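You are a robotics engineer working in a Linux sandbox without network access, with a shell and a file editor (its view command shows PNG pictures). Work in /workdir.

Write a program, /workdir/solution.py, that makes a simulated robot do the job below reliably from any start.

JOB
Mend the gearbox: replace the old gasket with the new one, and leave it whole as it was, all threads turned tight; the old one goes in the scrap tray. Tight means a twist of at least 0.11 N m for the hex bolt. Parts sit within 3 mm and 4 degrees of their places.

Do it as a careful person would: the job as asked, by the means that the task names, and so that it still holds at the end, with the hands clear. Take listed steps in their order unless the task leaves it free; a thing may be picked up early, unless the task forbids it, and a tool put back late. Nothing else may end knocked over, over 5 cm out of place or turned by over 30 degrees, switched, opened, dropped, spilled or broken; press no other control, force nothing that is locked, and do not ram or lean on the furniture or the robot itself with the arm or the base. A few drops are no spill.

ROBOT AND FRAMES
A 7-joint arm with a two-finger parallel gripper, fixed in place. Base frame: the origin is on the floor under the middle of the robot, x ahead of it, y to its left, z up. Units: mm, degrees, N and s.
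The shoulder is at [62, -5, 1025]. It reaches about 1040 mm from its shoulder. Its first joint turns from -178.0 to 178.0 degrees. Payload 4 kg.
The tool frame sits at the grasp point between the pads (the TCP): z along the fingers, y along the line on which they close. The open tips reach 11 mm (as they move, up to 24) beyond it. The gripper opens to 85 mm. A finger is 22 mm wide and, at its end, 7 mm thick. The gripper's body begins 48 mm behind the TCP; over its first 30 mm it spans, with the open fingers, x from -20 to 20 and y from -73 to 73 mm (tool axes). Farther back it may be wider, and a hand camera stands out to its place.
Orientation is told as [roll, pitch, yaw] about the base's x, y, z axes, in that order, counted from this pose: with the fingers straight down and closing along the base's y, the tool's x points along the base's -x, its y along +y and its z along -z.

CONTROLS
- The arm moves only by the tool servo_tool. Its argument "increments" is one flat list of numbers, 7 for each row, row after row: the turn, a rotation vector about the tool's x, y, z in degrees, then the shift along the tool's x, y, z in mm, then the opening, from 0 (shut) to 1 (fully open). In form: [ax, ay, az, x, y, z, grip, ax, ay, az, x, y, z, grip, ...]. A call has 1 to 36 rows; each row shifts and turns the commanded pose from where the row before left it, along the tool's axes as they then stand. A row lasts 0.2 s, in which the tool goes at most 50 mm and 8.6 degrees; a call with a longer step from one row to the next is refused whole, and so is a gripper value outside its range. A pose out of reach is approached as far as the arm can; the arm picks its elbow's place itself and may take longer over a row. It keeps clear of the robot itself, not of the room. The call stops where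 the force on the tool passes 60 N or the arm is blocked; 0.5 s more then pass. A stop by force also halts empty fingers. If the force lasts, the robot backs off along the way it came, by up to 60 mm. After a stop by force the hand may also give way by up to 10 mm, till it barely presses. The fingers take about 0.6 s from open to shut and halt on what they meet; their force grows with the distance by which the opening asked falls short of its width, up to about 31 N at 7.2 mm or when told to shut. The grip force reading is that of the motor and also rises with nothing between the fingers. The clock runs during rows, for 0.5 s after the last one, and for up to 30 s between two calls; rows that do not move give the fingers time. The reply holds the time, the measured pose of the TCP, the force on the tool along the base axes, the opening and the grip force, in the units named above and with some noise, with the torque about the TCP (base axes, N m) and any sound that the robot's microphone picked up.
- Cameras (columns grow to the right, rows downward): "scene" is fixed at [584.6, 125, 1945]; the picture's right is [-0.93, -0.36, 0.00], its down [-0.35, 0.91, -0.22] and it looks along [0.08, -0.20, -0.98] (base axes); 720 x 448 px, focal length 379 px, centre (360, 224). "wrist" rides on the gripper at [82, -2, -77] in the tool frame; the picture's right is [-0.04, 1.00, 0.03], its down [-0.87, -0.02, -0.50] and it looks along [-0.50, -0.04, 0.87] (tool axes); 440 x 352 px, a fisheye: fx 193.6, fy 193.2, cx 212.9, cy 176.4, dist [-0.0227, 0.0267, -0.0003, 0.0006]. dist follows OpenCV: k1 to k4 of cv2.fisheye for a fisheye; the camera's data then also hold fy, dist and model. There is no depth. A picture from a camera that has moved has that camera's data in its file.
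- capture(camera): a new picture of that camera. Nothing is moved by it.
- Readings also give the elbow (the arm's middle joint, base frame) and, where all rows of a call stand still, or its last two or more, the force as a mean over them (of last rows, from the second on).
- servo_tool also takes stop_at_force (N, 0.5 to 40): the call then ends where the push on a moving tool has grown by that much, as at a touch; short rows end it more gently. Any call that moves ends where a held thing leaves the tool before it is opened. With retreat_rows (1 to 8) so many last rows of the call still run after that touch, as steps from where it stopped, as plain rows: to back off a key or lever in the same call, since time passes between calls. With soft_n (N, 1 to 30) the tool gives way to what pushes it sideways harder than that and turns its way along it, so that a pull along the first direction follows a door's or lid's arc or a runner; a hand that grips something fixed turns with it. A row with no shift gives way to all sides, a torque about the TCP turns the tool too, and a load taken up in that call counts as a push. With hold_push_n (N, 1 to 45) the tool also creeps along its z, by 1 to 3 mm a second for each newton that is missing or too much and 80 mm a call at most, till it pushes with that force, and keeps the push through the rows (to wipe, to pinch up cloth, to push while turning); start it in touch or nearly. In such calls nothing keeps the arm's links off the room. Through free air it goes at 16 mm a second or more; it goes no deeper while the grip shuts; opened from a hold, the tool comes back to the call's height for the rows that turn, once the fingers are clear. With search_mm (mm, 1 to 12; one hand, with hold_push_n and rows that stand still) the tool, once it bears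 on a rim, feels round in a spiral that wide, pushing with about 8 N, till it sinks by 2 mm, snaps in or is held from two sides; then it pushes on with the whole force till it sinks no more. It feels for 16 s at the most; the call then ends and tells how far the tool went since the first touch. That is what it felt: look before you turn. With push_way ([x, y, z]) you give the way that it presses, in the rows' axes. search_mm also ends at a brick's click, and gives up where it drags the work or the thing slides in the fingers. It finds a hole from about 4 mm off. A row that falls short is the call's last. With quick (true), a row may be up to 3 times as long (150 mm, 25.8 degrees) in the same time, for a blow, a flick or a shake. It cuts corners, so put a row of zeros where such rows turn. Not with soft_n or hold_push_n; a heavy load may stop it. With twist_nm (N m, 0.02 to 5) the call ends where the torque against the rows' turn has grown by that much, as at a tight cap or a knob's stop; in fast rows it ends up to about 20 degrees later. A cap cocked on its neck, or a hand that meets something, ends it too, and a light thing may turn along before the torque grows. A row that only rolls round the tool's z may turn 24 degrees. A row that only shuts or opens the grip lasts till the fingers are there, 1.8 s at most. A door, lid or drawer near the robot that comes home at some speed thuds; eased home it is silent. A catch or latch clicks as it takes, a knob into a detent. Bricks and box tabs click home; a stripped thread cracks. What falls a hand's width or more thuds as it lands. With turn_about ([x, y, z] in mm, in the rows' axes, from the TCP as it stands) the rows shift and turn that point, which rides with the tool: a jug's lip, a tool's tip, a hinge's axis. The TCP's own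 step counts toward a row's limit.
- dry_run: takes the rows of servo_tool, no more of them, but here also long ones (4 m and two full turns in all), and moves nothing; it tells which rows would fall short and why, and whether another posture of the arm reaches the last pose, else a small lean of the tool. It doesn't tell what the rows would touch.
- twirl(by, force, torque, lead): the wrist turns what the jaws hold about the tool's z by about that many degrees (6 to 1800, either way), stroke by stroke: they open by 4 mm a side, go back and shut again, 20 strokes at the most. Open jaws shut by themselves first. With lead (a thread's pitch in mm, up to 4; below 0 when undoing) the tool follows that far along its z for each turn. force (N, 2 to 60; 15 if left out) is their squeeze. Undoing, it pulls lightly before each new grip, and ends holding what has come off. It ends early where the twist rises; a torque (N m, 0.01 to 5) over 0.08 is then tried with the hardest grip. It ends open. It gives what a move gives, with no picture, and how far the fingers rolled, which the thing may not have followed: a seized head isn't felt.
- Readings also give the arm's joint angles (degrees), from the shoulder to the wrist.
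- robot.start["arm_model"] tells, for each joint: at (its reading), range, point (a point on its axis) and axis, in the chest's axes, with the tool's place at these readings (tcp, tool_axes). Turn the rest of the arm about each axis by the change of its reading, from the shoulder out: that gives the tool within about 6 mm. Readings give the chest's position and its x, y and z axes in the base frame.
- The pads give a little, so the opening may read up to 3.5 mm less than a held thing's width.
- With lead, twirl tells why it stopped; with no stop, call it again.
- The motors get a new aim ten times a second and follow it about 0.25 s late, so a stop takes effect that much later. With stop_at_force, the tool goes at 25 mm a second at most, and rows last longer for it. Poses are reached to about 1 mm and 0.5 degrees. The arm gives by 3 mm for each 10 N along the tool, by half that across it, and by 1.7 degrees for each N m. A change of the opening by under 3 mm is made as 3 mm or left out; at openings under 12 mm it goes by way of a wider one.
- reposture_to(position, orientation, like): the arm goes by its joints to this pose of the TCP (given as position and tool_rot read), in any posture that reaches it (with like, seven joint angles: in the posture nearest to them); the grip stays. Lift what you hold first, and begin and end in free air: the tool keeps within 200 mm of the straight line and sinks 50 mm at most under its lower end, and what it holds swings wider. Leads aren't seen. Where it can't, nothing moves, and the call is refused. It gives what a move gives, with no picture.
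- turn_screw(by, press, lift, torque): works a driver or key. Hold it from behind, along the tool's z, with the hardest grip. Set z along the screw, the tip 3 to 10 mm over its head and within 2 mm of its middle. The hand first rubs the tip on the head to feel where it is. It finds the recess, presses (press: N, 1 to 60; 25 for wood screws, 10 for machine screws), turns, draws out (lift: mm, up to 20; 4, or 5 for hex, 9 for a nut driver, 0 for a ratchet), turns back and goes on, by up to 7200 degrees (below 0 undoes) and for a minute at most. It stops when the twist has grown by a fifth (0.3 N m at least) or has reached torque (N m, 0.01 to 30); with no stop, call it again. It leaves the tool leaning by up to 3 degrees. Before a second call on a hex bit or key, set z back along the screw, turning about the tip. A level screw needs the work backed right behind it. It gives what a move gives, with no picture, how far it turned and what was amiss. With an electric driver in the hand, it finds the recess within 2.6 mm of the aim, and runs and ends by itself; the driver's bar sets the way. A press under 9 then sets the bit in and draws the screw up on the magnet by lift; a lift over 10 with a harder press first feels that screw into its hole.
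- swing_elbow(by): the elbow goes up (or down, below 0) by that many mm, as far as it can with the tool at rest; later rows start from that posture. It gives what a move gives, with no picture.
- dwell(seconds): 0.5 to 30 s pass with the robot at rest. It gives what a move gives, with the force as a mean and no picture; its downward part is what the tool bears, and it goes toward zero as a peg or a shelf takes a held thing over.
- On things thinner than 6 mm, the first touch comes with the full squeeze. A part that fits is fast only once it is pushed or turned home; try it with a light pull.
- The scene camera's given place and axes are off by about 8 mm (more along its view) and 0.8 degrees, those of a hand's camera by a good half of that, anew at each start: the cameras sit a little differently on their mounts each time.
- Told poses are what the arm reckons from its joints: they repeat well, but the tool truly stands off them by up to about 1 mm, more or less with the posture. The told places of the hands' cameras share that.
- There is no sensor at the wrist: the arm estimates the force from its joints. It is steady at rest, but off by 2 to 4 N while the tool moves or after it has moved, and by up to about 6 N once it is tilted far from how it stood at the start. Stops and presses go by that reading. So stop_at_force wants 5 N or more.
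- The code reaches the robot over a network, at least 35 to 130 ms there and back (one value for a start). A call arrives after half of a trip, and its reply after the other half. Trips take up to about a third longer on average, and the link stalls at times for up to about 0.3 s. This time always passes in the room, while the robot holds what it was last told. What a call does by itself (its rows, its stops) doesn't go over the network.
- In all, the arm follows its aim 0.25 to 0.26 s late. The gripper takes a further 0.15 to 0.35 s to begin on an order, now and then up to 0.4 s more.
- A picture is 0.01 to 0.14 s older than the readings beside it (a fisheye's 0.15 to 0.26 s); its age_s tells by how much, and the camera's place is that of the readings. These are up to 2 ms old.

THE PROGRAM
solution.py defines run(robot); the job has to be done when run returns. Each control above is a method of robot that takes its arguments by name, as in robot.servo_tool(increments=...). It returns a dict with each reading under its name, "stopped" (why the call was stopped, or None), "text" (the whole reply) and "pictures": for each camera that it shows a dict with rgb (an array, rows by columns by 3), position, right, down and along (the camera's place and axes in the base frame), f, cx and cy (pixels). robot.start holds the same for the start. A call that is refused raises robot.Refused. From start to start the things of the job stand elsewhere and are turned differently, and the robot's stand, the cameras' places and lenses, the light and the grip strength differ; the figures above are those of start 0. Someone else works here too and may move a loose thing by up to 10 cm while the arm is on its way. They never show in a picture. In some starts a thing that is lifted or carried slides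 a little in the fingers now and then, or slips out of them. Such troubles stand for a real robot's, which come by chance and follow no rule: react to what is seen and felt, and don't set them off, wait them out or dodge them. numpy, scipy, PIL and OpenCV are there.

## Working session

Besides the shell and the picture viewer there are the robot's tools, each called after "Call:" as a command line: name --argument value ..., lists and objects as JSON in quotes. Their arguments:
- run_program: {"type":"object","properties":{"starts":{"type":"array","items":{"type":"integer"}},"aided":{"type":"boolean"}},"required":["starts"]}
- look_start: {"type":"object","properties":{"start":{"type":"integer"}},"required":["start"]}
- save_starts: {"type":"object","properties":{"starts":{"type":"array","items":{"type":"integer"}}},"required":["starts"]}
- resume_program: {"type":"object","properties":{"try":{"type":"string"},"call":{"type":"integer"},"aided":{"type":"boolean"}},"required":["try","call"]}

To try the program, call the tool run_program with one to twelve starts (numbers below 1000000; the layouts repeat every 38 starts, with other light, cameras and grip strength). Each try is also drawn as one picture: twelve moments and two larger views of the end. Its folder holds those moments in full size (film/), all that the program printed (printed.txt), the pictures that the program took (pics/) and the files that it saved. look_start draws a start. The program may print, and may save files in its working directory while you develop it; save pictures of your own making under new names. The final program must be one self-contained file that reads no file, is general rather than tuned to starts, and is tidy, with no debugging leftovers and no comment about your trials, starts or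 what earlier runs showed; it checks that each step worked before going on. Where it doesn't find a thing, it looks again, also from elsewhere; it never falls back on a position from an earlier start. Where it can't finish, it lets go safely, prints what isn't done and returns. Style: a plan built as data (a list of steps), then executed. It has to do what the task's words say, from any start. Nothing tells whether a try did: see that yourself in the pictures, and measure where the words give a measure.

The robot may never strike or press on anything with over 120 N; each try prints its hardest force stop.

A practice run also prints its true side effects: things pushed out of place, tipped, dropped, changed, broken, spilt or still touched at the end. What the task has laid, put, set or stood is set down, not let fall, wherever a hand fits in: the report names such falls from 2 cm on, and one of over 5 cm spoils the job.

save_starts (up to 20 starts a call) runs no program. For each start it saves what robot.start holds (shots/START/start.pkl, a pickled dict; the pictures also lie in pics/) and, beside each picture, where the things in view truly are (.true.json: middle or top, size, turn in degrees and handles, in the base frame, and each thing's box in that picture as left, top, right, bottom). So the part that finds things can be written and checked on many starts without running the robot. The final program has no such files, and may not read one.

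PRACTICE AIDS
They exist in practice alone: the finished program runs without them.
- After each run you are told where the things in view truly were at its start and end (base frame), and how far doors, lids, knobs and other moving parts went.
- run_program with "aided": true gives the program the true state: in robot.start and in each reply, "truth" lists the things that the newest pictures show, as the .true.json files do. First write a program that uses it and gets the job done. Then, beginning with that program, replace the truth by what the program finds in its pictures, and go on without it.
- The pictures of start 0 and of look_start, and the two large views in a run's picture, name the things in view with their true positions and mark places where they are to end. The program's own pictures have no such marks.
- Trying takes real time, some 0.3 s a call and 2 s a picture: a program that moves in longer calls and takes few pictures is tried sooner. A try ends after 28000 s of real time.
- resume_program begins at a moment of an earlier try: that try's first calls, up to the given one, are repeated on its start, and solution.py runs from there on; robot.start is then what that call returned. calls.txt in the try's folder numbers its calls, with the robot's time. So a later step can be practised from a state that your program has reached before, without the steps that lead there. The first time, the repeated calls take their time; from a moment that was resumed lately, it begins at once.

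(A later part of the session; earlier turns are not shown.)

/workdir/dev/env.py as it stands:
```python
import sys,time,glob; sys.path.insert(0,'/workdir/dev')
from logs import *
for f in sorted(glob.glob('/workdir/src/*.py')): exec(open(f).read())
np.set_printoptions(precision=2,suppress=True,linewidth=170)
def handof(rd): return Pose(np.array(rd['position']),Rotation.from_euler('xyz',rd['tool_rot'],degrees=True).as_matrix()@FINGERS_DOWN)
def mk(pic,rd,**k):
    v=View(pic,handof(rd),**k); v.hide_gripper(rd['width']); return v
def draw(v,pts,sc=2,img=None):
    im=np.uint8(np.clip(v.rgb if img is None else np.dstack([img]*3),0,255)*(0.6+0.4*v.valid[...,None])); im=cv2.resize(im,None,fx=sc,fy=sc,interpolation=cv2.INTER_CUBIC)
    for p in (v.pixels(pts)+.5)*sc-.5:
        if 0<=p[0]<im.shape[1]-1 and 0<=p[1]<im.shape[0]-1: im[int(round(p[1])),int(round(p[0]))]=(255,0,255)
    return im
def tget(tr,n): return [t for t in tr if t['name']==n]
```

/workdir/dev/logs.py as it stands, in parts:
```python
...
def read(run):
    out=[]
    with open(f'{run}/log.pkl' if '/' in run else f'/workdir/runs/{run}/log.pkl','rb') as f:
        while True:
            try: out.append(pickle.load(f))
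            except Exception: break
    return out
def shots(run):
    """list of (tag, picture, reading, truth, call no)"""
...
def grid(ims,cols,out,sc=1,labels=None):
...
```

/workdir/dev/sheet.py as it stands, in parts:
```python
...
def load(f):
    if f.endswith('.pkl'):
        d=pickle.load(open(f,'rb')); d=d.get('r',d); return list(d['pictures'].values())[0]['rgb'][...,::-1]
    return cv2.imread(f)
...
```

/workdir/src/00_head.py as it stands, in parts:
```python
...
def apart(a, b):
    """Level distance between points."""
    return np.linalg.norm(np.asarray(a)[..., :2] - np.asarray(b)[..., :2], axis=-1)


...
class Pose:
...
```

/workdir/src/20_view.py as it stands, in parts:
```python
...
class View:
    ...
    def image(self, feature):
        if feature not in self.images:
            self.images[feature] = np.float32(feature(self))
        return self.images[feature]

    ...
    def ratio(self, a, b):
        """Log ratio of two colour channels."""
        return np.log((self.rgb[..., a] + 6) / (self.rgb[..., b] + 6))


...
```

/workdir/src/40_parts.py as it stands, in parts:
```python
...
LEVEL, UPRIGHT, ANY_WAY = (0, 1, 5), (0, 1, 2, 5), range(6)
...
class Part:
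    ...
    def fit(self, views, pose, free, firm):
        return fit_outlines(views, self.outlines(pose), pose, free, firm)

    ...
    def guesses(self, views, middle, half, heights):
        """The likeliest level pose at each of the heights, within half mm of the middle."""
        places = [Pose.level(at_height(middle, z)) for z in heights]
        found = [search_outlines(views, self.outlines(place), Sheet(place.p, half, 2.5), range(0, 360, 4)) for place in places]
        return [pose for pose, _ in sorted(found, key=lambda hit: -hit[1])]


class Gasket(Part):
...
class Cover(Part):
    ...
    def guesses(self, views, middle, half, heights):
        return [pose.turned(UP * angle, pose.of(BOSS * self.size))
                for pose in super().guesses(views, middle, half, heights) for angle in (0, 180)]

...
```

View /workdir/tmp/a.png

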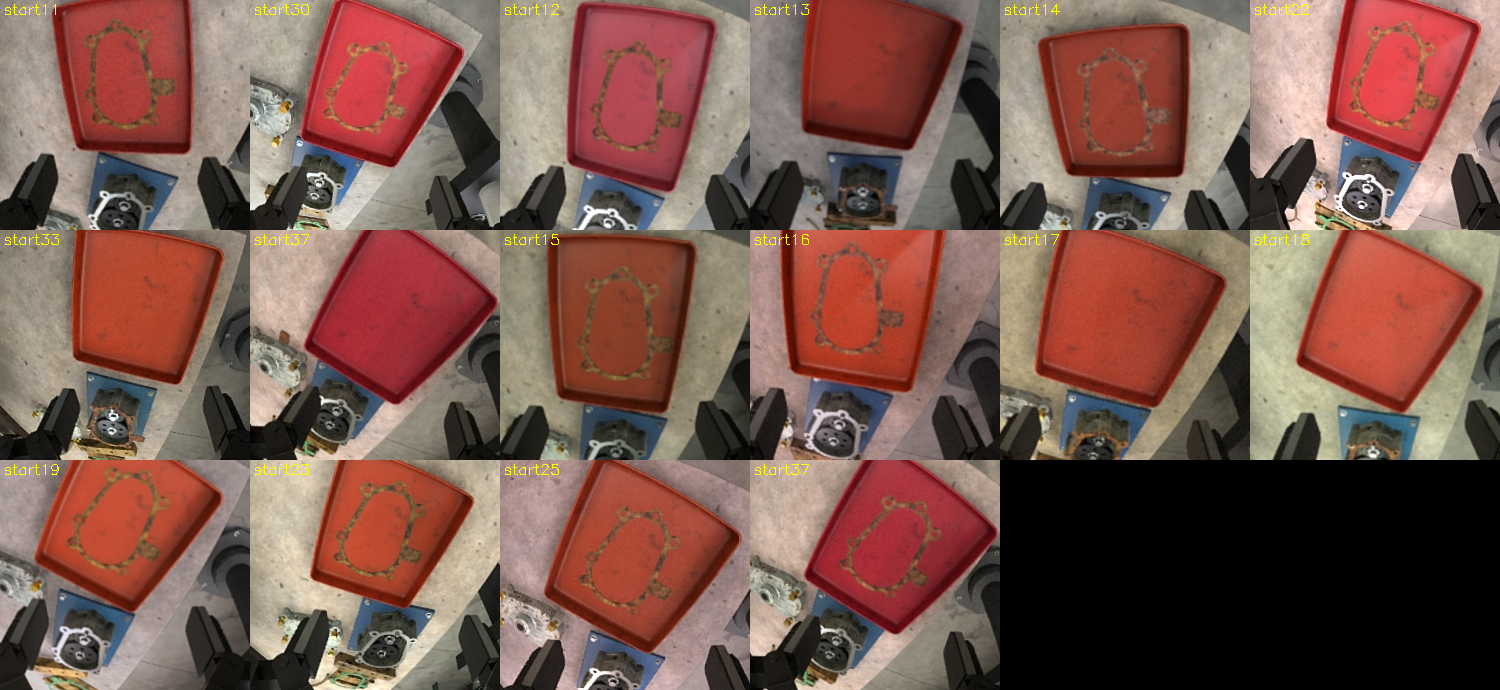

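```bash
cd /workdir && cat > tmp/t14.py <<'E'
exec(open('/workdir/dev/env.py').read())
import pickle
from multiprocessing import Pool
D=pickle.load(open('tmp/trays.pkl','rb'))
Q=lambda p:Pose(np.array(p[0]),np.array(p[1]))
def r8(view): return 2 * np.clip(view.ratio(0, 2), -0.1, 0.5) - 8 * np.maximum(view.ratio(0, 1) - 0.45, 0)
def dull(view): return -2*view.ratio(0,1)
def dull1(view): return -1*view.ratio(0,1)
def one(d):
    cv2.setNumThreads(1)
    run,st,*sets=d; out=run
    for S in sets[:2]:
        if len(S)<2: continue
        views=[mk(s[1],s[2],mount=np.array(st['mount']),white=np.array(st['white'])) for s in S]
        tray=Q(st['tray']); t=tget(S[0][3],'old gasket'); inside=bool(t) and apart(t[0]['centre'],tray.p)<60
        out+=' | in ' if inside else ' | out'
        for f in (rusty,r8,dull,dull1):
            g=Gasket('g',st['size'],None,f)
            q=g.guesses(views,tray.p,170,[st['bench']+5.5])[0]
            p,sh=g.fit(views,q,ANY_WAY,0.3)
            out+=' %.2f(%3.0f)'%(sh,apart(p.p,tray.p))
    return out
with Pool(4) as P:
    for o in P.map(one,D): print(o)
E
nproc; time python3 tmp/t14.py
```

```text
2
034_start11 | out 0.44( 59) 0.61( 59) 0.30( 48) 0.19( 48) | in  0.98( 11) 0.99( 11) 1.00( 11) 0.99( 11)
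034_start13 | out 0.30( 46) 0.56( 48) 0.21( 46) 0.13( 45)
034_start22 | out 0.31( 61) 0.52( 60) 0.30(145) 0.20(145)
034_start30 | out 0.33( 48) 0.59( 48) 0.25( 49) 0.14( 48) | in  0.97( 13) 0.97( 13) 0.99( 13) 0.99( 13)
038_start12 | out 0.24( 58) 0.47( 57) 0.22( 56) 0.13( 56) | in  0.99(  7) 0.99(  7) 1.00(  7) 0.99(  7)
038_start13 | out 0.24( 80) 0.51( 47) 0.21( 46) 0.15( 55) | out 0.26( 81) 0.44( 83) 0.22( 47) 0.16( 55)
038_start14 | out 0.24( 85) 0.43( 84) 0.21( 48) 0.17( 97) | in  0.89(  8) 0.92(  8) 1.00(  8) 0.97(  8)
038_start22 | out 0.33( 61) 0.54( 60) 0.31(145) 0.20(145) | in  0.99(  8) 0.99(  8) 1.00(  8) 0.99(  8)
038_start33 | out 0.36( 63) 0.57( 61) 0.19(131) 0.13( 63) | out 0.35( 62) 0.61( 61) 0.27( 62) 0.16( 62)
038_start37 | out 0.50( 60) 0.67( 60) 0.38( 61) 0.17(153) | out 0.49( 80) 0.65( 64) 0.40( 61) 0.22( 61)
043_start15 | out 0.22(129) 0.47( 46) 0.21( 53) 0.14(143) | in  0.67(  6) 0.68(  6) 1.00(  7) 0.97(  7)
043_start16 | out 0.43( 75) 0.60( 74) 0.34( 75) 0.22( 75) | in  0.96( 11) 0.96( 11) 1.00( 11) 0.99( 11)
043_start17 | out 0.41( 56) 0.58( 55) 0.29( 54) 0.14( 53) | out 0.44( 61) 0.58( 61) 0.30( 54) 0.12( 56)
043_start18 | out 0.30( 82) 0.57( 48) 0.25( 49) 0.15( 50) | out 0.35( 48) 0.58( 49) 0.24( 49) 0.16( 49)
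043_start19 | out 0.25( 53) 0.46( 53) 0.20( 51) 0.13( 52) | in  0.96(  6) 0.96(  6) 1.00(  6) 0.98(  6)
043_start23 | out 0.29( 46) 0.59( 44) 0.23( 46) 0.15( 86) | in  0.96(  8) 0.96(  8) 1.00(  8) 0.99(  8)
043_start25 | out 0.33( 66) 0.61( 62) 0.26( 60) 0.18( 60) | in  0.76(  7) 0.76(  8) 0.99(  8) 0.98(  8)
043_start37 | out 0.49( 80) 0.62( 81) 0.41( 62) 0.23( 63) | in  0.99(  6) 0.99(  6) 1.00(  6) 0.99(  6)
real	0m23.084s
user	0m41.970s
sys	0m0.250s
```

```bash
cd /workdir && python3 dev/trace.py 043_start15 'put the old' -q | cut -c1-150 | head -50; echo; python3 dev/trace.py 043_start17 'put the old' -q | cut -c1-150;  python3 dev/trace.py 043_start18 'put the old' -q | cut -c1-150
```

```text
## 9 put the old gasket in the scrap tray @ 149
     tray_sighted 1.0
    fit the old gasket v2 f6 sh 0.67 moved 3.1 tilt 1.1 err [-0.5  0.4  0.8] -0.7 ttilt 0
     old_gasket_is_scrapped 0.0
    fit the cover v2 f6 sh 0.75 moved 1.5 tilt 0.4 err [-0.9  1.1 -0.9] -0.3 ttilt 0
    fit the cover v2 f6 sh 0.70 moved 1.0 tilt 1.0 err [-0.8  1.2 -1.8] -0.1 ttilt 0
     tab_shows 0.1
    fit the old gasket v1 f3 sh 0.11 moved 8.5 tilt 0.0 err [-45.1 231.   49.3] -6.3 ttilt 0
    fit the old gasket v2 f6 sh 0.89 moved 11.0 tilt 0.8 err [-1.   1.9  2.3] -0.0 ttilt 0
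    fit the old gasket v2 f6 sh 0.57 moved 1.5 tilt 1.0 err [0.2 1.4 2.2] 0.1 ttilt 0
    fit the old gasket v1 f3 sh 0.39 moved 0.6 tilt 1.0 err [0.1 0.9 2.2] -0.2 ttilt 0
    fit the old gasket v2 f6 sh 0.69 moved 6.8 tilt 1.2 err [-0.4  0.1  1. ] -0.9 ttilt 0
    fit the old gasket v2 f6 sh 0.69 moved 10.7 tilt 1.2 err [-0.4  0.1  1. ] -0.9 ttilt 0
    fit the old gasket v2 f6 sh 0.28 moved 5.5 tilt 1.9 err [ 23.8 -19.2  53.4] -161.0 ttilt 0
    fit the old gasket v2 f6 sh 0.21 moved 3.6 tilt 2.3 err [-46.6  60.3  26.3] 100.3 ttilt 0
    fit the old gasket v2 f6 sh 0.60 moved 2.5 tilt 1.0 err [-0.1  1.4  1.8] 0.0 ttilt 0
    fit the old gasket v1 f3 sh 0.41 moved 0.4 tilt 1.0 err [0.2 1.2 1.8] -0.2 ttilt 0
    fit the old gasket v2 f6 sh 0.69 moved 6.6 tilt 1.1 err [-0.6  0.4  1. ] -0.8 ttilt 0
    fit the old gasket v2 f6 sh 0.69 moved 10.8 tilt 1.1 err [-0.6  0.4  1. ] -0.7 ttilt 0
    fit the old gasket v2 f6 sh 0.29 moved 8.9 tilt 8.1 err [ 25.2 -20.   50.2] -165.9 ttilt 0
    fit the old gasket v2 f6 sh 0.28 moved 6.6 tilt 3.9 err [-35.   49.7  24.4] -173.1 ttilt 0
    fit the old gasket v2 f6 sh 0.61 moved 2.3 tilt 1.0 err [-0.2  1.4  1.7] 0.1 ttilt 0
     trouble Unfinished('the old gasket is not seen under the hand')
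## 9 put the old gasket in the scrap tray @ 193
     tray_sighted 1.0
    fit the old gasket v2 f6 sh 0.67 moved 3.2 tilt 1.4 err [-0.6  0.1  0.9] -0.8 ttilt 0
     old_gasket_is_scrapped 0.0
    fit the cover v2 f6 sh 0.73 moved 1.3 tilt 0.3 err [-1.   1.3 -0.6] -0.5 ttilt 0
    fit the cover v2 f6 sh 0.72 moved 1.1 tilt 0.8 err [-0.9  1.1 -1.4] -0.0 ttilt 0
     tab_shows 0.1
    fit the old gasket v1 f3 sh 0.83 moved 1.1 tilt 1.0 err [-1.1  1.6  1.8] -0.7 ttilt 0
     lower 0.5
    fit the old gasket v1 f6 sh 0.00 moved 0.0 tilt 0.1 err [-1.9  1.4  2.2] -0.4 ttilt 1
    fit the old gasket v1 f6 sh 0.00 moved 0.0 tilt 0.1 err [4.  2.4 2.2] -0.4 ttilt 1
    fit the old gasket v1 f6 sh 0.00 moved 0.0 tilt 0.1 err [-7.9  0.4  2.2] -0.4 ttilt 1
    fit the old gasket v1 f6 sh 0.00 moved 0.0 tilt 0.1 err [-1.9  1.4 -3.8] -0.4 ttilt 1
    fit the old gasket v1 f6 sh 0.00 moved 0.0 tilt 0.1 err [ 4.   2.4 -3.8] -0.4 ttilt 1
    fit the old gasket v1 f6 sh 0.00 moved 0.0 tilt 0.1 err [-7.9  0.4 -3.8] -0.4 ttilt 1
    fit the old gasket v1 f6 sh 0.00 moved 0.0 tilt 8.0 err [-2.3  1.3 10. ] -0.5 ttilt 1
    fit the old gasket v1 f6 sh 0.00 moved 0.0 tilt 8.0 err [ 3.7  2.3 10. ] -0.5 ttilt 1
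    fit the old gasket v1 f6 sh 0.00 moved 0.0 tilt 8.0 err [-8.2  0.3 10. ] -0.5 ttilt 1
    fit the old gasket v1 f6 sh 0.00 moved 0.0 tilt 8.0 err [-2.3  1.3  4. ] -0.5 ttilt 1
    fit the old gasket v1 f6 sh 0.00 moved 0.0 tilt 8.0 err [3.7 2.3 4. ] -0.5 ttilt 1
    fit the old gasket v1 f6 sh 0.00 moved 0.0 tilt 8.0 err [-8.2  0.3  4. ] -0.5 ttilt 1
    fit the old gasket v1 f6 sh 0.00 moved 0.0 tilt 8.0 err [-2.7  1.3 -5.6] -0.4 ttilt 1
    fit the old gasket v1 f6 sh 0.00 moved 0.0 tilt 8.0 err [ 3.2  2.3 -5.6] -0.4 ttilt 1
    fit the old gasket v1 f6 sh 0.00 moved 0.0 tilt 8.0 err [-8.6  0.3 -5.6] -0.4 ttilt 1
    fit the old gasket v1 f6 sh 0.00 moved 0.0 tilt 8.0 err [ -2.7   1.3 -11.6] -0.4 ttilt 1
    fit the old gasket v1 f6 sh 0.00 moved 0.0 tilt 8.0 err [  3.2   2.3 -11.6] -0.4 ttilt 1
    fit the old gasket v1 f6 sh 0.00 moved 11.4 tilt 13.4 err [ -3.9  -1.8 -13.9] -4.3 ttilt 1

## 9 put the old gasket in the scrap tray @ 160
     tray_sighted 1.0
    fit the old gasket v2 f6 sh 0.43 moved 4.4 tilt 3.3 err [ -12.7 -266.1  -47.3] -176.5 ttilt 0
     old_gasket_is_scrapped 0.0
    fit the cover v2 f6 sh 0.86 moved 0.7 tilt 0.4 err [0.  0.  0.3] -0.4 ttilt 0
    fit the cover v2 f6 sh 0.78 moved 0.9 tilt 0.6 err [0.1 0.2 0. ] -0.1 ttilt 0
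     tab_shows -0.0
    fit the old gasket v1 f3 sh 0.78 moved 0.8 tilt 0.0 err [-0.2  0.5 -1.4] 0.0 ttilt 0
     lower -0.1
    fit the old gasket v1 f6 sh 0.71 moved 1.1 tilt 0.5 err [-0.1  0.2 -0.7] -0.3 ttilt 0
    fit the old gasket v1 f6 sh 0.61 moved 1.4 tilt 0.1 err [0.4 0.5 1.1] -0.2 ttilt 0
    fit the old gasket v1 f6 sh 0.61 moved 6.2 tilt 0.1 err [0.4 0.5 1.2] -0.2 ttilt 0
    fit the old gasket v1 f6 sh 0.61 moved 6.1 tilt 0.1 err [0.4 0.5 1.1] -0.2 ttilt 0
    fit the old gasket v1 f6 sh 0.60 moved 7.3 tilt 0.1 err [0.4 0.5 1.1] -0.2 ttilt 0
    fit the old gasket v1 f6 sh 0.39 moved 7.7 tilt 2.7 err [-1.3  0.9 -1.2] -1.6 ttilt 0
    fit the old gasket v1 f6 sh 0.34 moved 9.8 tilt 7.1 err [ 0.2  0.6 -5.9] -0.5 ttilt 0
    fit the old gasket v1 f6 sh 0.32 moved 11.3 tilt 19.0 err [ 1.   0.  -5.8] -2.4 ttilt 0
    fit the old gasket v1 f6 sh 0.36 moved 12.6 tilt 19.1 err [ 0.2  1.9 -6.5] -0.5 ttilt 0
    fit the old gasket v1 f6 sh 0.41 moved 12.0 tilt 6.5 err [ 0.8  0.6 -6.4] 0.1 ttilt 0
    fit the old gasket v1 f6 sh 0.36 moved 9.5 tilt 15.3 err [-0.7 -1.1 -7.5] -1.7 ttilt 0
    fit the old gasket v1 f6 sh 0.41 moved 11.5 tilt 17.3 err [-0.9 -0.7 -8.4] -1.0 ttilt 0
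    fit the old gasket v1 f6 sh 0.25 moved 6.7 tilt 8.3 err [  4.3   3.8 -17.1] -0.4 ttilt 0
    fit the old gasket v1 f6 sh 0.61 moved 10.9 tilt 0.1 err [0.4 0.5 1.1] -0.2 ttilt 0
    fit the old gasket v1 f6 sh 0.26 moved 5.3 tilt 4.3 err [-5.4  0.2  7.9] 0.1 ttilt 0
    fit the old gasket v1 f6 sh 0.29 moved 5.7 tilt 4.2 err [ 4.1 -2.6  6.8] -0.1 ttilt 0
    fit the old gasket v1 f6 sh 0.61 moved 8.0 tilt 0.1 err [0.4 0.5 1.1] -0.2 ttilt 0
    fit the old gasket v1 f6 sh 0.52 moved 8.8 tilt 2.5 err [-0.3  2.1  1.1] 1.0 ttilt 0
    fit the old gasket v1 f6 sh 0.22 moved 3.7 tilt 6.8 err [3.1 1.2 3.1] -2.1 ttilt 0
    fit the old gasket v1 f6 sh 0.40 moved 7.2 tilt 17.0 err [-1.  -0.3 -8.4] -0.8 ttilt 0
    fit the old gasket v1 f6 sh 0.35 moved 14.9 tilt 30.6 err [ -4.   -0.1 -14.9] -0.5 ttilt 0
    fit the old gasket v1 f6 sh 0.29 moved 5.3 tilt 20.1 err [  2.6   3.2 -16. ] -1.9 ttilt 0
    fit the old gasket v1 f6 sh 0.29 moved 8.2 tilt 9.2 err [ -1.6   0.2 -18.7] 0.2 ttilt 0
    fit the old gasket v1 f6 sh 0.32 moved 7.9 tilt 23.2 err [ -7.5   4.1 -18.9] -0.0 ttilt 0
    fit the old gasket v1 f6 sh 0.29 moved 8.8 tilt 24.0 err [  5.1   2.9 -21.6] -2.6 ttilt 0
    fit the old gasket v1 f6 sh 0.25 moved 7.6 tilt 22.9 err [-3.2  0.3 13.9] 0.1 ttilt 0
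    fit the old gasket v1 f6 sh 0.35 moved 4.4 tilt 17.2 err [-5.9 -0.3 17.9] -1.1 ttilt 0
    fit the old gasket v1 f6 sh 0.28 moved 2.9 tilt 14.9 err [ 4.1  1.9 15.3] -2.4 ttilt 0
    fit the old gasket v1 f6 sh 0.37 moved 8.6 tilt 11.1 err [-2.4 -2.2  3.4] -0.6 ttilt 0
    fit the old gasket v1 f6 sh 0.26 moved 5.0 tilt 12.4 err [-6.1  1.3 10.4] -1.6 ttilt 0
    fit the old gasket v1 f6 sh 0.26 moved 5.7 tilt 18.0 err [ 1.5 -1.  12.1] -0.0 ttilt 0
     tray_is_below 1.0
     lower 7.2
     tray_sighted 1.0
    fit the old gasket v2 f6 sh 0.86 moved 2.6 tilt 0.3 err [-0.4  0.4  1. ] -0.4 ttilt 0
     old_gasket_is_scrapped 1.0
## 9 put the old gasket in the scrap tray @ 148
     tray_sighted 1.0
    fit the old gasket v2 f6 sh 0.34 moved 4.4 tilt 1.6 err [ -21.  -209.5  -44.9] -26.6 ttilt 0
     old_gasket_is_scrapped 0.0
    fit the cover v2 f6 sh 0.79 moved 6.8 tilt 5.0 err [ 0.7  1.2 -1.1] -0.4 ttilt 4
    fit the cover v2 f6 sh 0.69 moved 2.2 tilt 4.4 err [0.3 0.9 0.7] -0.3 ttilt 4
     tab_shows 0.0
    fit the old gasket v1 f3 sh 0.53 moved 0.9 tilt 0.0 err [-0.8  0.4 -0.4] 0.4 ttilt 0
     lower -0.2
    fit the old gasket v1 f6 sh 0.82 moved 1.3 tilt 0.4 err [ 0.7  1.  -0.3] 0.1 ttilt 0
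    fit the old gasket v1 f6 sh 0.83 moved 0.6 tilt 0.4 err [0.6 0.8 0.3] -0.0 ttilt 0
     tray_is_below 1.0
     lower 5.0
     tray_sighted 1.0
    fit the old gasket v2 f6 sh 0.99 moved 2.3 tilt 0.5 err [0.7 1.1 0.3] -0.4 ttilt 0
     old_gasket_is_scrapped 1.0
```

```bash
cd /workdir && python3 dev/trace.py 043_start25 'lay the' | cut -c1-170; cat runs/043_start25/printed.txt runs/043_start19/printed.txt
```

```text
## 10 lay the new gasket on the housing @ 181
182 servo 603.8 [691.7, 250.4, 865.0] [ 0  0 72] F [-1  0  2] w 17.7   
183 cap ('new g', [738, 235, 813], 82, 0) ('hex b', [811, -66, 817], -6, 0)
    fit the new gasket v1 f3 sh 0.99 moved 0.3 tilt 0.0 err [-0.3 -0.3 -0.9] -0.3 ttilt 0
184 servo 605.0 [691.7, 251.0, 847.0] [ 0  0 72] F [-2 -1  2] w 17.7   
185 servo 607.6 [692.4, 250.9, 833.1] [ 0  0 72] F [0 0 1] w 17.7   
     lower 0.3
186 servo 609.0 [692.4, 250.9, 833.1] [ 0  0 72] F [0 0 1] w 7.6   
187 servo 611.5 [692.4, 250.8, 865.1] [ 0  0 72] F [ 0  0 -1] w 0.0 stopped in row 9: the held thing left the tool; the commande  
     trouble Unfinished('the new gasket slipped out of the fingers')
188 servo 612.6 [692.4, 250.9, 865.0] [ 0  0 72] F [-1  0 -1] w 24.8   
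## 10 lay the new gasket on the housing @ 188
189 servo 620.7 [776.3, 214.7, 941.0] [  9  -6 -39] F [ 0 -1  0] w 36.1   
190 servo 623.1 [786.4, 210.6, 895.4] [ 4 -9 -9] F [-1  0  0] w 36.1   
191 cap ('new g', [734, 236, 813], 81, 0) ('hex b', [811, -66, 817], -6, 0)
    fit the new gasket v1 f3 sh 0.10 moved 1.5 tilt 0.0 err [ 3.5 -2.9 31.1] 0.3 ttilt 0
192 servo 630.4 [720.0, 194.6, 980.7] [ -8  -3 150] F [ 1 -1  0] w 85.1   
193 cap ('new g', [734, 236, 813], 81, 0) ('hex b', [811, -66, 817], -6, 0)
194 servo 635.0 [715.6, 242.8, 983.7] [  10   -2 -112] F [ 0 -1 -2] w 85.1   
195 cap ('new g', [734, 236, 813], 81, 0) ('hex b', [811, -66, 817], -6, 0)
    fit the new gasket v2 f6 sh 1.00 moved 1.8 tilt 0.2 err [-1.  -0.  -1.2] 0.4 ttilt 0
196 servo 639.0 [728.3, 212.5, 941.1] [  2   1 -91] F [ 0  0 -1] w 85.1   
197 cap ('new g', [734, 236, 813], 81, 0) ('hex b', [811, -66, 817], -6, 0)
198 servo 644.2 [705.5, 239.0, 940.4] [  0   0 129] F [-1 -1  2] w 85.1   
199 cap ('new g', [734, 236, 813], 81, 0) ('hex b', [811, -66, 817], -6, 0)
    fit the new gasket v2 f6 sh 1.00 moved 0.6 tilt 0.2 err [-1.1 -0.3 -0.8] 0.3 ttilt 0
200 servo 652.5 [782.0, 211.1, 863.4] [ 4 -7 -9] F [0 0 0] w 36.3   
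201 servo 653.3 [782.1, 211.0, 863.8] [ 4 -7 -9] F [0 0 0] w 36.3   
202 cap ('new g', [734, 236, 813], 81, 0) ('hex b', [811, -66, 817], -6, 0)
    fit the new gasket v1 f3 sh 0.99 moved 0.6 tilt 0.2 err [-0.7  0.  -0.8] 0.4 ttilt 0
203 servo 654.5 [782.5, 211.3, 846.0] [ 4 -7 -9] F [0 0 0] w 36.3   
204 servo 657.4 [782.7, 211.7, 837.1] [ 4 -7 -9] F [-1  0  1] w 36.3 stopped in row 11: the force on the tool changed by as much   
205 servo 659.0 [782.6, 211.8, 837.1] [ 4 -7 -9] F [0 0 1] w 36.3 stopped in row 4: the force on the tool changed by as much a  
     lower 5.6
206 servo 659.7 [781.9, 210.8, 837.2] [ 4 -7 -9] F [0 0 0] w 36.3   
207 servo 661.1 [782.6, 210.9, 863.5] [ 4 -7 -9] F [ 0 -3  0] w 36.3   
     trouble Unfinished('the new gasket could not be gripped')
## 10 lay the new gasket on the housing @ 207
208 servo 668.9 [697.5, 247.1, 940.2] [ -1   0 101] F [1 0 0] w 18.4   
209 servo 671.5 [687.4, 252.1, 865.4] [ 0  0 71] F [ 0 -2  0] w 18.4   
210 cap ('new g', [734, 236, 813], 81, 0) ('hex b', [811, -66, 817], -6, 0)
    fit the new gasket v1 f3 sh 1.00 moved 0.4 tilt 0.2 err [-1.1 -0.  -0.8] 0.4 ttilt 0
211 servo 672.7 [686.9, 252.7, 847.5] [ 0  0 71] F [ 0 -1  0] w 18.4   
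212 servo 675.3 [686.8, 251.9, 833.0] [ 0  0 71] F [ 0 -2 -1] w 18.4   
     lower -0.2
213 servo 676.5 [686.8, 251.9, 833.1] [ 0  0 71] F [ 0 -2 -1] w 7.6   
214 servo 678.8 [687.2, 251.5, 865.2] [ 0  0 71] F [-1  0 -2] w 7.6   
215 servo 685.8 [708.7, -58.7, 959.4] [   0    0 -101] F [ 0 -1 -1] w 7.6   
216 cap ('new g', [661, -49, 939], -91, 0) ('hex b', [811, -66, 817], -6, 0)
    fit the new gasket v1 f6 sh 0.97 moved 0.8 tilt 0.1 err [0.3 0.3 0.2] -0.1 ttilt 0
217 servo 687.7 [707.7, -58.4, 886.9] [   0    0 -101] F [0 0 1] w 7.6   
218 cap ('new g', [661, -48, 867], -91, 0) ('hex b', [811, -66, 817], -6, 0)
    fit the new gasket v1 f6 sh 0.94 moved 0.2 tilt 0.2 err [-0.7 -0.4 -0.2] -0.1 ttilt 0
219 servo 688.8 [707.7, -58.7, 884.0] [   0    0 -101] F [ 0 -1  1] w 7.6   
220 servo 692.0 [708.1, -58.3, 872.8] [   0    0 -101] F [ 0 -1  0] w 7.6 stopped in row 13: the force on the tool changed by as much   
221 servo 693.5 [708.1, -58.3, 872.8] [   0    0 -101] F [ 0 -1  0] w 7.6 stopped in row 5: the force on the tool changed by as much a  
     lower 3.5
222 servo 694.7 [708.0, -58.3, 872.8] [   0    0 -101] F [ 0 -1  0] w 18.4   
223 servo 696.7 [708.3, -58.6, 902.4] [   0    0 -101] F [ 0 -2 -2] w 18.4   
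224 servo 699.5 [659.4, -66.0, 942.6] [   0    0 -134] F [ 0  1 -1] w 85.1   
225 cap ('new g', [661, -49, 850], -91, 0) ('hex b', [811, -66, 817], -6, 0)
226 servo 703.7 [649.2, -29.4, 942.8] [  0   0 126] F [ 1 -1  1] w 85.1   
227 cap ('new g', [661, -49, 850], -91, 0) ('hex b', [811, -66, 817], -6, 0)
    fit the new gasket v2 f6 sh 0.95 moved 0.9 tilt 0.3 err [-0.8  0.7 -0.2] 0.3 ttilt 0
Trouble with the step 'take the cover off': the pose was not reached
Trouble with the step 'lay the new gasket on the housing': the new gasket slipped out of the fingers
Trouble with the step 'lay the new gasket on the housing': the new gasket could not be gripped
The gearbox is mended.
Trouble with the step 'take the cover off': the pose was not reached
Trouble with the step 'take the cover off': the cover slipped out of the fingers
The gearbox is mended.
```

```bash
cd /workdir && cat > tmp/t15.py <<'E'
exec(open('/workdir/dev/env.py').read())
ims=[];lab=[]
def pale(view): return -view.ratio(0,1)
for run,lo,hi in (('043_start15',203,216),('043_start17',170,186),('043_start18',158,174)):
    L=read(run); st=[kw['state'] for n,kw,r in L if n=='note' and kw['kind']=='step' and kw['i']==9][0]
    S=[s for s in shots(run) if lo<s[4]<=hi and s[2]['width']<30]
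    for s in S[-2:]:
        v=mk(s[1],s[2],mount=np.array(st['mount']),white=np.array(st['white']))
        ims+=[s[1]['rgb'],np.uint8(np.clip(v.image(rusty)*100+128,0,255)),np.uint8(np.clip(v.image(pale)*160+200,0,255))]; lab+=[f'{run} {s[4]}','rusty','pale']
grid(ims,6,'tmp/a.png',0.6,lab)
E
python3 tmp/t15.py
```

```text
(no output)
```

View /workdir/tmp/a.png

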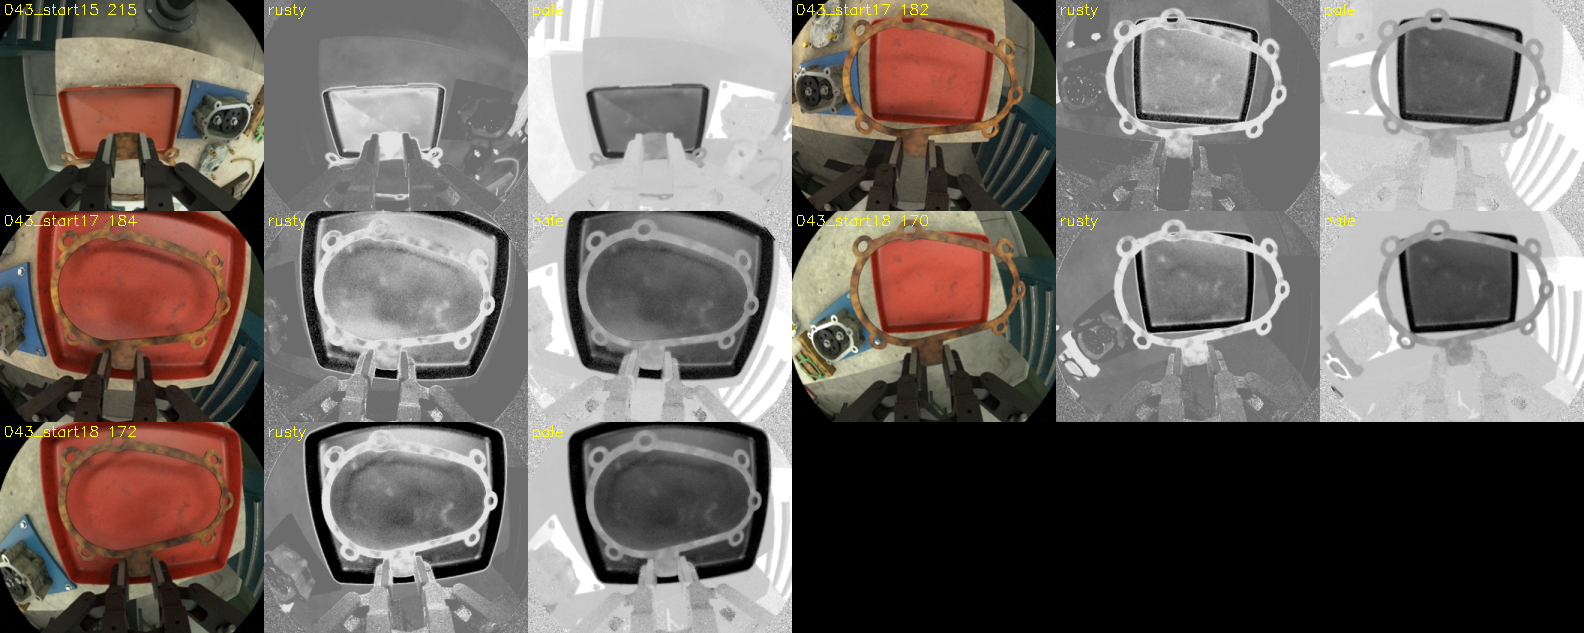

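```bash
cd /workdir && python3 dev/trace.py 043_start15 'put the old' | grep -v "sh 0.00" | cut -c1-150 | sed -n '18,30p;66,100p'
```

```text
    fit the cover v2 f6 sh 0.70 moved 1.0 tilt 1.0 err [-0.8  1.2 -1.8] -0.1 ttilt 0
162 servo 542.3 [774.8, -1.1, 944.1] [   0    5 -180] F [1 1 0] w 84.8   
163 cap ('side ', [806, 9, 821], 0, 0) ('hex b', [742, -37, 821], 1, 0)
     tab_shows 0.1
164 servo 546.8 [569.2, -50.1, 905.3] [   0    0 -177] F [2 0 0] w 35.9   
165 cap ('hex b', [742, -37, 821], 1, 0) ('hex b', [741, 49, 821], -2, 0)
    fit the old gasket v1 f3 sh 0.11 moved 8.5 tilt 0.0 err [-45.1 231.   49.3] -6.3 ttilt 0
166 servo 550.5 [643.2, -87.7, 981.9] [  0 -10 124] F [ 1 -1 -1] w 85.3   
167 cap ('hex b', [742, -37, 821], 1, 0) ('hex b', [741, 49, 821], -2, 0)
168 servo 555.1 [663.6, -42.7, 981.7] [   0  -10 -136] F [ 1  0 -1] w 85.3   
169 cap ('hex b', [742, -37, 821], 1, 0) ('hex b', [741, 49, 821], -2, 0)
    fit the old gasket v2 f6 sh 0.89 moved 11.0 tilt 0.8 err [-1.   1.9  2.3] -0.0 ttilt 0
170 servo 560.2 [674.9, -310.5, 944.2] [   0    0 -135] F [1 0 0] w 85.3   
    fit the old gasket v2 f6 sh 0.61 moved 2.3 tilt 1.0 err [-0.2  1.4  1.7] 0.1 ttilt 0
     trouble Unfinished('the old gasket is not seen under the hand')
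## 9 put the old gasket in the scrap tray @ 193
194 servo 616.2 [659.3, -319.3, 992.2] [ -7  -4 105] F [ 1  0 -1] w 84.8   
195 cap ('old g', [675, -302, 805], -81, 0) ('hex b', [742, -37, 821], 1, 0)
196 servo 620.8 [689.0, -281.4, 994.4] [   9   -3 -157] F [1 1 0] w 84.8   
197 cap ('old g', [675, -302, 805], -81, 0) ('hex b', [742, -37, 821], 1, 0)
     tray_sighted 1.0
    fit the old gasket v2 f6 sh 0.67 moved 3.2 tilt 1.4 err [-0.6  0.1  0.9] -0.8 ttilt 0
     old_gasket_is_scrapped 0.0
198 servo 625.2 [770.3, -23.2, 979.5] [-11   0 132] F [ 0  0 -1] w 84.8   
199 cap ('hex b', [742, -37, 821], 1, 0) ('side ', [806, 9, 821], 0, 0)
200 servo 629.8 [779.0, 23.6, 983.4] [  13    1 -131] F [ 1  2 -1] w 84.8   
201 cap ('side ', [806, 9, 821], 0, 0) ('hex b', [741, 49, 821], -2, 0)
    fit the cover v2 f6 sh 0.73 moved 1.3 tilt 0.3 err [-1.   1.3 -0.6] -0.5 ttilt 0
202 servo 634.9 [788.0, -11.8, 944.0] [   7    2 -109] F [2 1 1] w 84.8   
203 cap ('side ', [806, 9, 821], 0, 0) ('hex b', [742, -37, 821], 1, 0)
204 servo 640.1 [777.5, 20.0, 944.0] [ -5   2 110] F [-1  0 -1] w 84.8   
205 cap ('side ', [806, 9, 821], 0, 0) ('hex b', [741, 49, 821], -2, 0)
    fit the cover v2 f6 sh 0.72 moved 1.1 tilt 0.8 err [-0.9  1.1 -1.4] -0.0 ttilt 0
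206 servo 643.6 [775.1, -1.3, 944.1] [   0    5 -180] F [1 0 0] w 84.8   
207 cap ('side ', [806, 9, 821], 0, 0) ('hex b', [742, -37, 821], 1, 0)
     tab_shows 0.1
208 servo 651.0 [617.4, -293.7, 858.7] [0 1 9] F [ 0 -1 -1] w 36.3   
209 cap ('old g', [675, -302, 805], -81, 0) ('hex b', [742, -37, 821], 1, 0)
    fit the old gasket v1 f3 sh 0.83 moved 1.1 tilt 1.0 err [-1.1  1.6  1.8] -0.7 ttilt 0
210 servo 652.3 [616.1, -292.7, 842.3] [0 1 8] F [ 1  0 -1] w 36.3   
211 servo 655.0 [616.3, -292.9, 827.1] [0 1 8] F [ 0  0 -1] w 36.3   
     lower 0.5
212 servo 656.3 [616.5, -292.7, 827.4] [0 1 8] F [0 0 0] w 22.5   
213 servo 659.5 [616.4, -292.9, 857.7] [0 1 8] F [ 1  0 -2] w 22.5   
214 servo 661.4 [628.1, -293.2, 963.8] [ 0  0 10] F [1 0 0] w 22.5   
215 cap ('old g', [688, -301, 942], -80, 1) ('hex b', [742, -37, 821], 1, 0)
    fit the old gasket v1 f6 sh 0.16 moved 13.3 tilt 22.9 err [ -7.1  -1.1 -27.7] -3.2 ttilt 1
     trouble Unfinished('the old gasket is not seen in the fingers')
```

```bash
cd /workdir && python3 - <<'E'
import glob,json
for d in sorted(glob.glob('shots/*'),key=lambda s:int(s.split('/')[-1])):
    f=glob.glob(d+'/**/*scene*.true.json',recursive=True)[0]; T=json.load(open(f))
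    T=T if isinstance(T,list) else T.get('things',T)
    print(d[6:],*[(t['name'][:9],[int(v) for v in t['centre'][:2]],int(t['yaw'])) for t in T if any(k in t['name'] for k in('cover','new g','tray'))])
E
```

```text
0 ('new gaske', [578, 279], 80) ('side cove', [635, -43], -85)
1 ('new gaske', [599, 170], 36) ('side cove', [545, -154], -93) ('scrap tra', [561, -397], -104)
2 ('new gaske', [745, 339], 71) ('side cove', [693, -19], -93)
3 ('new gaske', [697, 229], -120) ('side cove', [670, -109], -91)
4 ('new gaske', [671, 261], -61) ('side cove', [620, -60], -95)
5 ('new gaske', [586, 222], -121) ('side cove', [547, -79], -86)
6 ('new gaske', [651, 311], 56) ('side cove', [595, -38], -87) ('scrap tra', [686, -264], -96)
7 ('new gaske', [710, 326], -97) ('side cove', [674, 1], -94)
8 ('new gaske', [579, 310], 131) ('side cove', [546, -44], -89) ('scrap tra', [585, -270], -93)
9 ('new gaske', [618, 184], 123) ('side cove', [563, -135], -91) ('scrap tra', [591, -381], -99)
10 ('new gaske', [557, 354], -55) ('side cove', [612, 15], -84)
11 ('new gaske', [719, 204], -133) ('side cove', [667, -149], -92)
12 ('new gaske', [722, 204], -94) ('side cove', [709, -84], -88)
13 ('new gaske', [613, 198], -92) ('side cove', [564, -99], -91) ('scrap tra', [552, -351], -100)
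14 ('new gaske', [655, 162], -98) ('side cove', [587, -142], -96) ('scrap tra', [616, -380], -77)
15 ('new gaske', [659, 249], 63) ('side cove', [639, -63], -87)
16 ('new gaske', [656, 206], -90) ('side cove', [672, -84], -87)
17 ('new gaske', [540, 316], 133) ('side cove', [552, -33], -91)
18 ('new gaske', [608, 174], 80) ('side cove', [655, -124], -90) ('scrap tra', [661, -373], -110)
19 ('new gaske', [718, 193], 44) ('side cove', [671, -115], -95)
20 ('new gaske', [761, 344], -104) ('side cove', [699, 8], -92)
21 ('new gaske', [707, 354], 107) ('side cove', [666, 33], -90)
22 ('new gaske', [743, 87], 60) ('side cove', [650, -188], -97)
23 ('new gaske', [553, 299], -98) ('side cove', [554, -6], -85)
24 ('new gaske', [717, 277], 136) ('side cove', [708, -66], -91)
25 ('new gaske', [738, 235], 82) ('side cove', [673, -49], -91)
26 ('new gaske', [665, 257], 85) ('side cove', [620, -60], -88) ('scrap tra', [613, -299], -88)
27 ('new gaske', [634, 255], 123) ('side cove', [581, -47], -88)
28 ('new gaske', [681, 289], -136) ('side cove', [587, -48], -95)
29 ('new gaske', [591, 383], 127) ('side cove', [541, 78], -86) ('scrap tra', [577, -149], -77)
30 ('new gaske', [499, 419], 136) ('side cove', [569, 108], -85) ('scrap tra', [562, -129], -82)
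31 ('new gaske', [656, 276], 102) ('side cove', [606, -8], -93) ('scrap tra', [632, -227], -91)
32 ('new gaske', [564, 355], -96) ('side cove', [555, 54], -89)
33 ('new gaske', [717, 208], 94) ('side cove', [686, -142], -94)
34 ('new gaske', [585, 250], -81) ('side cove', [598, -74], -92)
35 ('new gaske', [596, 244], 118) ('side cove', [535, -90], -93) ('scrap tra', [582, -327], -74)
36 ('new gaske', [688, 206], -120) ('side cove', [644, -110], -90)
37 ('new gaske', [779, 269], -95) ('side cove', [700, -12], -93)
38 ('new gaske', [578, 279], 80) ('side cove', [635, -43], -85) ('scrap tra', [642, -245], -85)
39 ('new gaske', [599, 170], 36) ('side cove', [545, -154], -93)
40 ('new gaske', [745, 339], 71) ('side cove', [693, -19], -93)
76 ('new gaske', [578, 279], 80) ('side cove', [635, -43], -85)
77 ('new gaske', [599, 170], 36) ('side cove', [545, -154], -93) ('scrap tra', [561, -397], -104)
114 ('new gaske', [578, 279], 80) ('side cove', [635, -43], -85) ('scrap tra', [643, -245], -85)
```

```bash
cd /workdir && python3 dev/trace.py 043_start19 'take the cover' | cut -c1-160 | awk 'NR>8' | grep -v "sh 0.[0-4]" | head -90
```

```text
123 servo 475.6 [668.1, -106.8, 936.8] [ 0 14 85] F [ 1 -3 -2] w 67.9   
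124 cap ('side ', [671, -115, 876], -95, 0) ('old g', [659, -114, 855], -95, 0)
    fit the cover v1 f3 sh 0.87 moved 0.3 tilt 0.0 err [-0.1 -0.5 -0.9] -0.2 ttilt 0
125 servo 476.9 [668.1, -106.9, 922.5] [ 0 14 85] F [ 2 -2 -1] w 67.9   
126 servo 480.0 [668.6, -107.4, 905.0] [ 0 14 85] F [ 1 -2  0] w 67.9   
     lower 0.2
127 servo 481.7 [668.4, -107.3, 904.7] [ 0 14 85] F [ 0 -2  0] w 40.3   
128 servo 483.9 [668.6, -107.5, 936.9] [ 0 14 85] F [ 1 -3 -5] w 40.3   
129 servo 485.2 [668.7, -107.3, 965.0] [ 0 14 85] F [ 2 -2 -5] w 40.3   
130 cap ('side ', [671, -115, 936], -95, 1) ('old g', [659, -114, 915], -95, 1)
    fit the cover v1 f6 sh 0.91 moved 0.8 tilt 0.2 err [ 0.5 -0.6 -0. ] -0.6 ttilt 1
     tab_shows 1.0
131 servo 488.7 [647.8, -353.8, 964.5] [-12  13  70] F [ 2 -2 -4] w 40.3   
132 cap ('side ', [654, -364, 937], -107, 12) ('old g', [647, -362, 914], -107, 12)
    fit the cover v1 f6 sh 0.73 moved 5.0 tilt 11.6 err [-0.4 -0.7 -0.7] -0.9 ttilt 12
133 servo 490.4 [647.2, -354.7, 912.2] [-13  10  71] F [ 0 -3 -4] w 40.3   
134 cap ('side ', [655, -363, 884], -106, 13) ('old g', [649, -360, 861], -106, 13)
    fit the cover v1 f6 sh 0.89 moved 1.0 tilt 11.0 err [-0.8 -0.8 -0.5] -1.0 ttilt 13
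     tray_is_below 1.0
135 servo 493.1 [647.1, -355.3, 875.6] [-14   9  71] F [ 2 -2 -4] w 40.3   
136 servo 497.3 [648.4, -355.7, 859.0] [-14   9  71] F [ 2 -1  8] w 41.3   
137 servo 503.5 [647.2, -354.6, 911.7] [-14   9  71] F [ 1 -1 -4] w 40.8   
138 servo 505.1 [647.3, -354.6, 965.1] [-14   9  71] F [ 3 -1 -6] w 40.8   
139 cap ('side ', [654, -363, 939], -108, 8) ('hex b', [600, -402, 925], -122, 8)
    fit the cover v1 f6 sh 0.80 moved 8.1 tilt 6.0 err [-0.3 -0.3 -1.6] -0.6 ttilt 8
     tab_shows -0.5
140 servo 510.0 [837.1, -94.1, 965.5] [ -8  19 174] F [ 2 -3 -6] w 40.8   
141 cap ('side ', [848, -89, 940], -7, 10) ('hex b', [898, -136, 939], -21, 10)
    fit the cover v1 f6 sh 0.90 moved 3.3 tilt 9.4 err [ 0.2 -0.9 -1.9] 0.4 ttilt 10
142 servo 511.6 [835.8, -93.5, 905.8] [ -9  13 173] F [ 2 -2 -5] w 40.8   
     trouble Unfinished('the pose was not reached')
143 servo 513.5 [834.7, -93.5, 965.0] [ -9  19 173] F [ 2 -1 -5] w 40.8   
144 servo 521.4 [835.4, -93.8, 910.8] [ -9  15 173] F [ 2 -3 -4] w 40.8   
145 servo 529.4 [834.6, -92.8, 857.0] [ -9  11 173] F [ 0 -2 -4] w 40.8   
146 servo 531.9 [833.3, -92.4, 850.3] [ -9  10 173] F [ 1 -2 -1] w 40.8 stopped in row 9: the force on the tool changed by as much a  
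     lower 1.2
147 servo 533.0 [833.3, -92.5, 850.6] [ -9  10 173] F [ 1 -2  0] w 67.9   
148 servo 534.5 [831.9, -91.9, 871.6] [ -9  11 173] F [ 2 -1 -2] w 67.9   
## 8 take the cover off @ 148
149 servo 538.9 [621.4, -378.4, 997.2] [-8 -4 99] F [ 1 -2 -2] w 85.2   
150 cap ('old g', [644, -361, 805], -107, 0) ('hex b', [889, -134, 822], -22, 6)
151 servo 543.5 [653.2, -341.9, 998.4] [   8   -3 -163] F [ 2 -2 -1] w 85.2   
152 cap ('old g', [644, -361, 805], -107, 0) ('hex b', [772, -125, 821], -13, 0)
     tray_sighted 1.0
153 servo 547.0 [779.1, -137.4, 1005.5] [  0  14 170] F [ 1 -3 -3] w 85.2   
154 cap ('hex b', [772, -125, 821], -13, 0) ('side ', [840, -87, 821], -6, 0)
155 servo 550.3 [833.3, -90.5, 882.3] [  0  16 173] F [ 2 -3  0] w 67.9   
156 cap ('side ', [840, -87, 821], -6, 0) ('hex b', [781, -43, 822], -28, 6)
    fit the cover v1 f3 sh 0.54 moved 2.5 tilt 0.0 err [ 0.4 -0.5 -0.6] -0.6 ttilt 0
157 servo 551.4 [830.8, -89.0, 867.8] [  0  16 173] F [ 2 -4 -1] w 67.9   
158 servo 554.3 [831.0, -89.8, 850.0] [  0  16 173] F [ 1 -2  0] w 67.9   
     lower -0.2
159 servo 556.2 [831.0, -90.0, 850.0] [  0  16 173] F [ 1 -2  0] w 40.1   
160 servo 557.7 [831.7, -89.2, 871.6] [  0  16 173] F [ 0 -2  0] w 0.0 stopped in row 6: the held thing left the tool; the commande  
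     trouble Unfinished('the cover slipped out of the fingers')
161 servo 558.9 [831.7, -89.4, 871.6] [  0  16 173] F [ 0 -2  0] w 24.7   
## 8 take the cover off @ 161
162 servo 563.3 [622.5, -377.4, 996.2] [-8 -4 99] F [ 2 -3 -2] w 85.2   
163 cap ('old g', [644, -361, 805], -107, 0) ('side ', [840, -87, 821], -6, 0)
164 servo 567.9 [653.4, -341.6, 998.5] [   8   -3 -163] F [ 2 -3 -1] w 85.2   
165 cap ('old g', [644, -361, 805], -107, 0) ('hex b', [772, -125, 821], -12, 0)
     tray_sighted 1.0
166 servo 571.2 [779.3, -137.1, 1004.9] [  0  14 170] F [ 1 -3 -1] w 85.2   
167 cap ('hex b', [772, -125, 821], -12, 0) ('side ', [840, -87, 821], -6, 0)
168 servo 574.2 [832.0, -88.4, 903.4] [  0  16 173] F [ 2 -2  0] w 68.4   
169 cap ('side ', [840, -87, 821], -6, 0) ('hex b', [781, -41, 821], -28, 0)
170 servo 577.8 [790.2, -111.9, 981.9] [-15   3 124] F [ 1 -2  0] w 85.2   
171 cap ('hex b', [772, -125, 821], -12, 0) ('side ', [840, -87, 821], -6, 0)
172 servo 582.4 [800.3, -66.3, 984.4] [  16    4 -137] F [ 0 -3 -1] w 85.2   
173 cap ('hex b', [781, -41, 821], -28, 0) ('side ', [840, -87, 821], -6, 0)
    fit the cover v2 f6 sh 0.99 moved 2.3 tilt 0.2 err [ 0.5  0.2 -0.6] -0.4 ttilt 0
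174 servo 587.7 [807.8, -104.0, 944.9] [  11    4 -116] F [ 3 -2 -1] w 85.2   
175 cap ('side ', [840, -87, 821], -6, 0) ('hex b', [772, -125, 821], -12, 0)
176 servo 592.9 [806.1, -71.0, 944.7] [-10   4 103] F [ 0 -2 -1] w 85.2   
177 cap ('side ', [840, -87, 821], -6, 0) ('hex b', [781, -41, 821], -28, 0)
    fit the cover v2 f6 sh 0.93 moved 1.5 tilt 0.7 err [ 0.6  0.  -2. ] -0.5 ttilt 0
178 servo 597.5 [831.6, -89.4, 880.4] [  1  16 174] F [ 1 -2 -1] w 67.9   
179 cap ('side ', [840, -87, 821], -6, 0) ('hex b', [772, -125, 821], -12, 0)
    fit the cover v1 f3 sh 0.79 moved 0.3 tilt 0.7 err [ 0.4 -0.1 -2. ] -0.2 ttilt 0
180 servo 598.7 [831.5, -89.0, 865.9] [  1  16 174] F [ 0 -4 -1] w 67.9   
181 servo 601.9 [831.6, -89.3, 848.9] [  1  16 174] F [ 1 -3  0] w 67.9   
     lower 0.2
182 servo 604.0 [831.6, -89.3, 848.8] [  1  16 174] F [ 1 -3  0] w 40.3   
183 servo 606.1 [831.7, -88.7, 881.3] [  1  16 174] F [ 0 -3 -4] w 40.3   
184 servo 607.9 [831.4, -89.0, 965.0] [  1  17 174] F [ 2 -2 -6] w 40.3   
185 cap ('side ', [840, -87, 937], -6, 1) ('hex b', [898, -60, 930], -14, 1)
    fit the cover v1 f6 sh 0.92 moved 3.4 tilt 3.9 err [ 0.6 -1.1 -1.1] 0.1 ttilt 1
     tab_shows -0.0
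186 servo 610.6 [825.2, -210.4, 964.6] [ -3  20 164] F [ 1 -2 -4] w 40.3   
187 cap ('side ', [836, -209, 938], -15, 5) ('hex b', [898, -191, 936], -24, 5)
```

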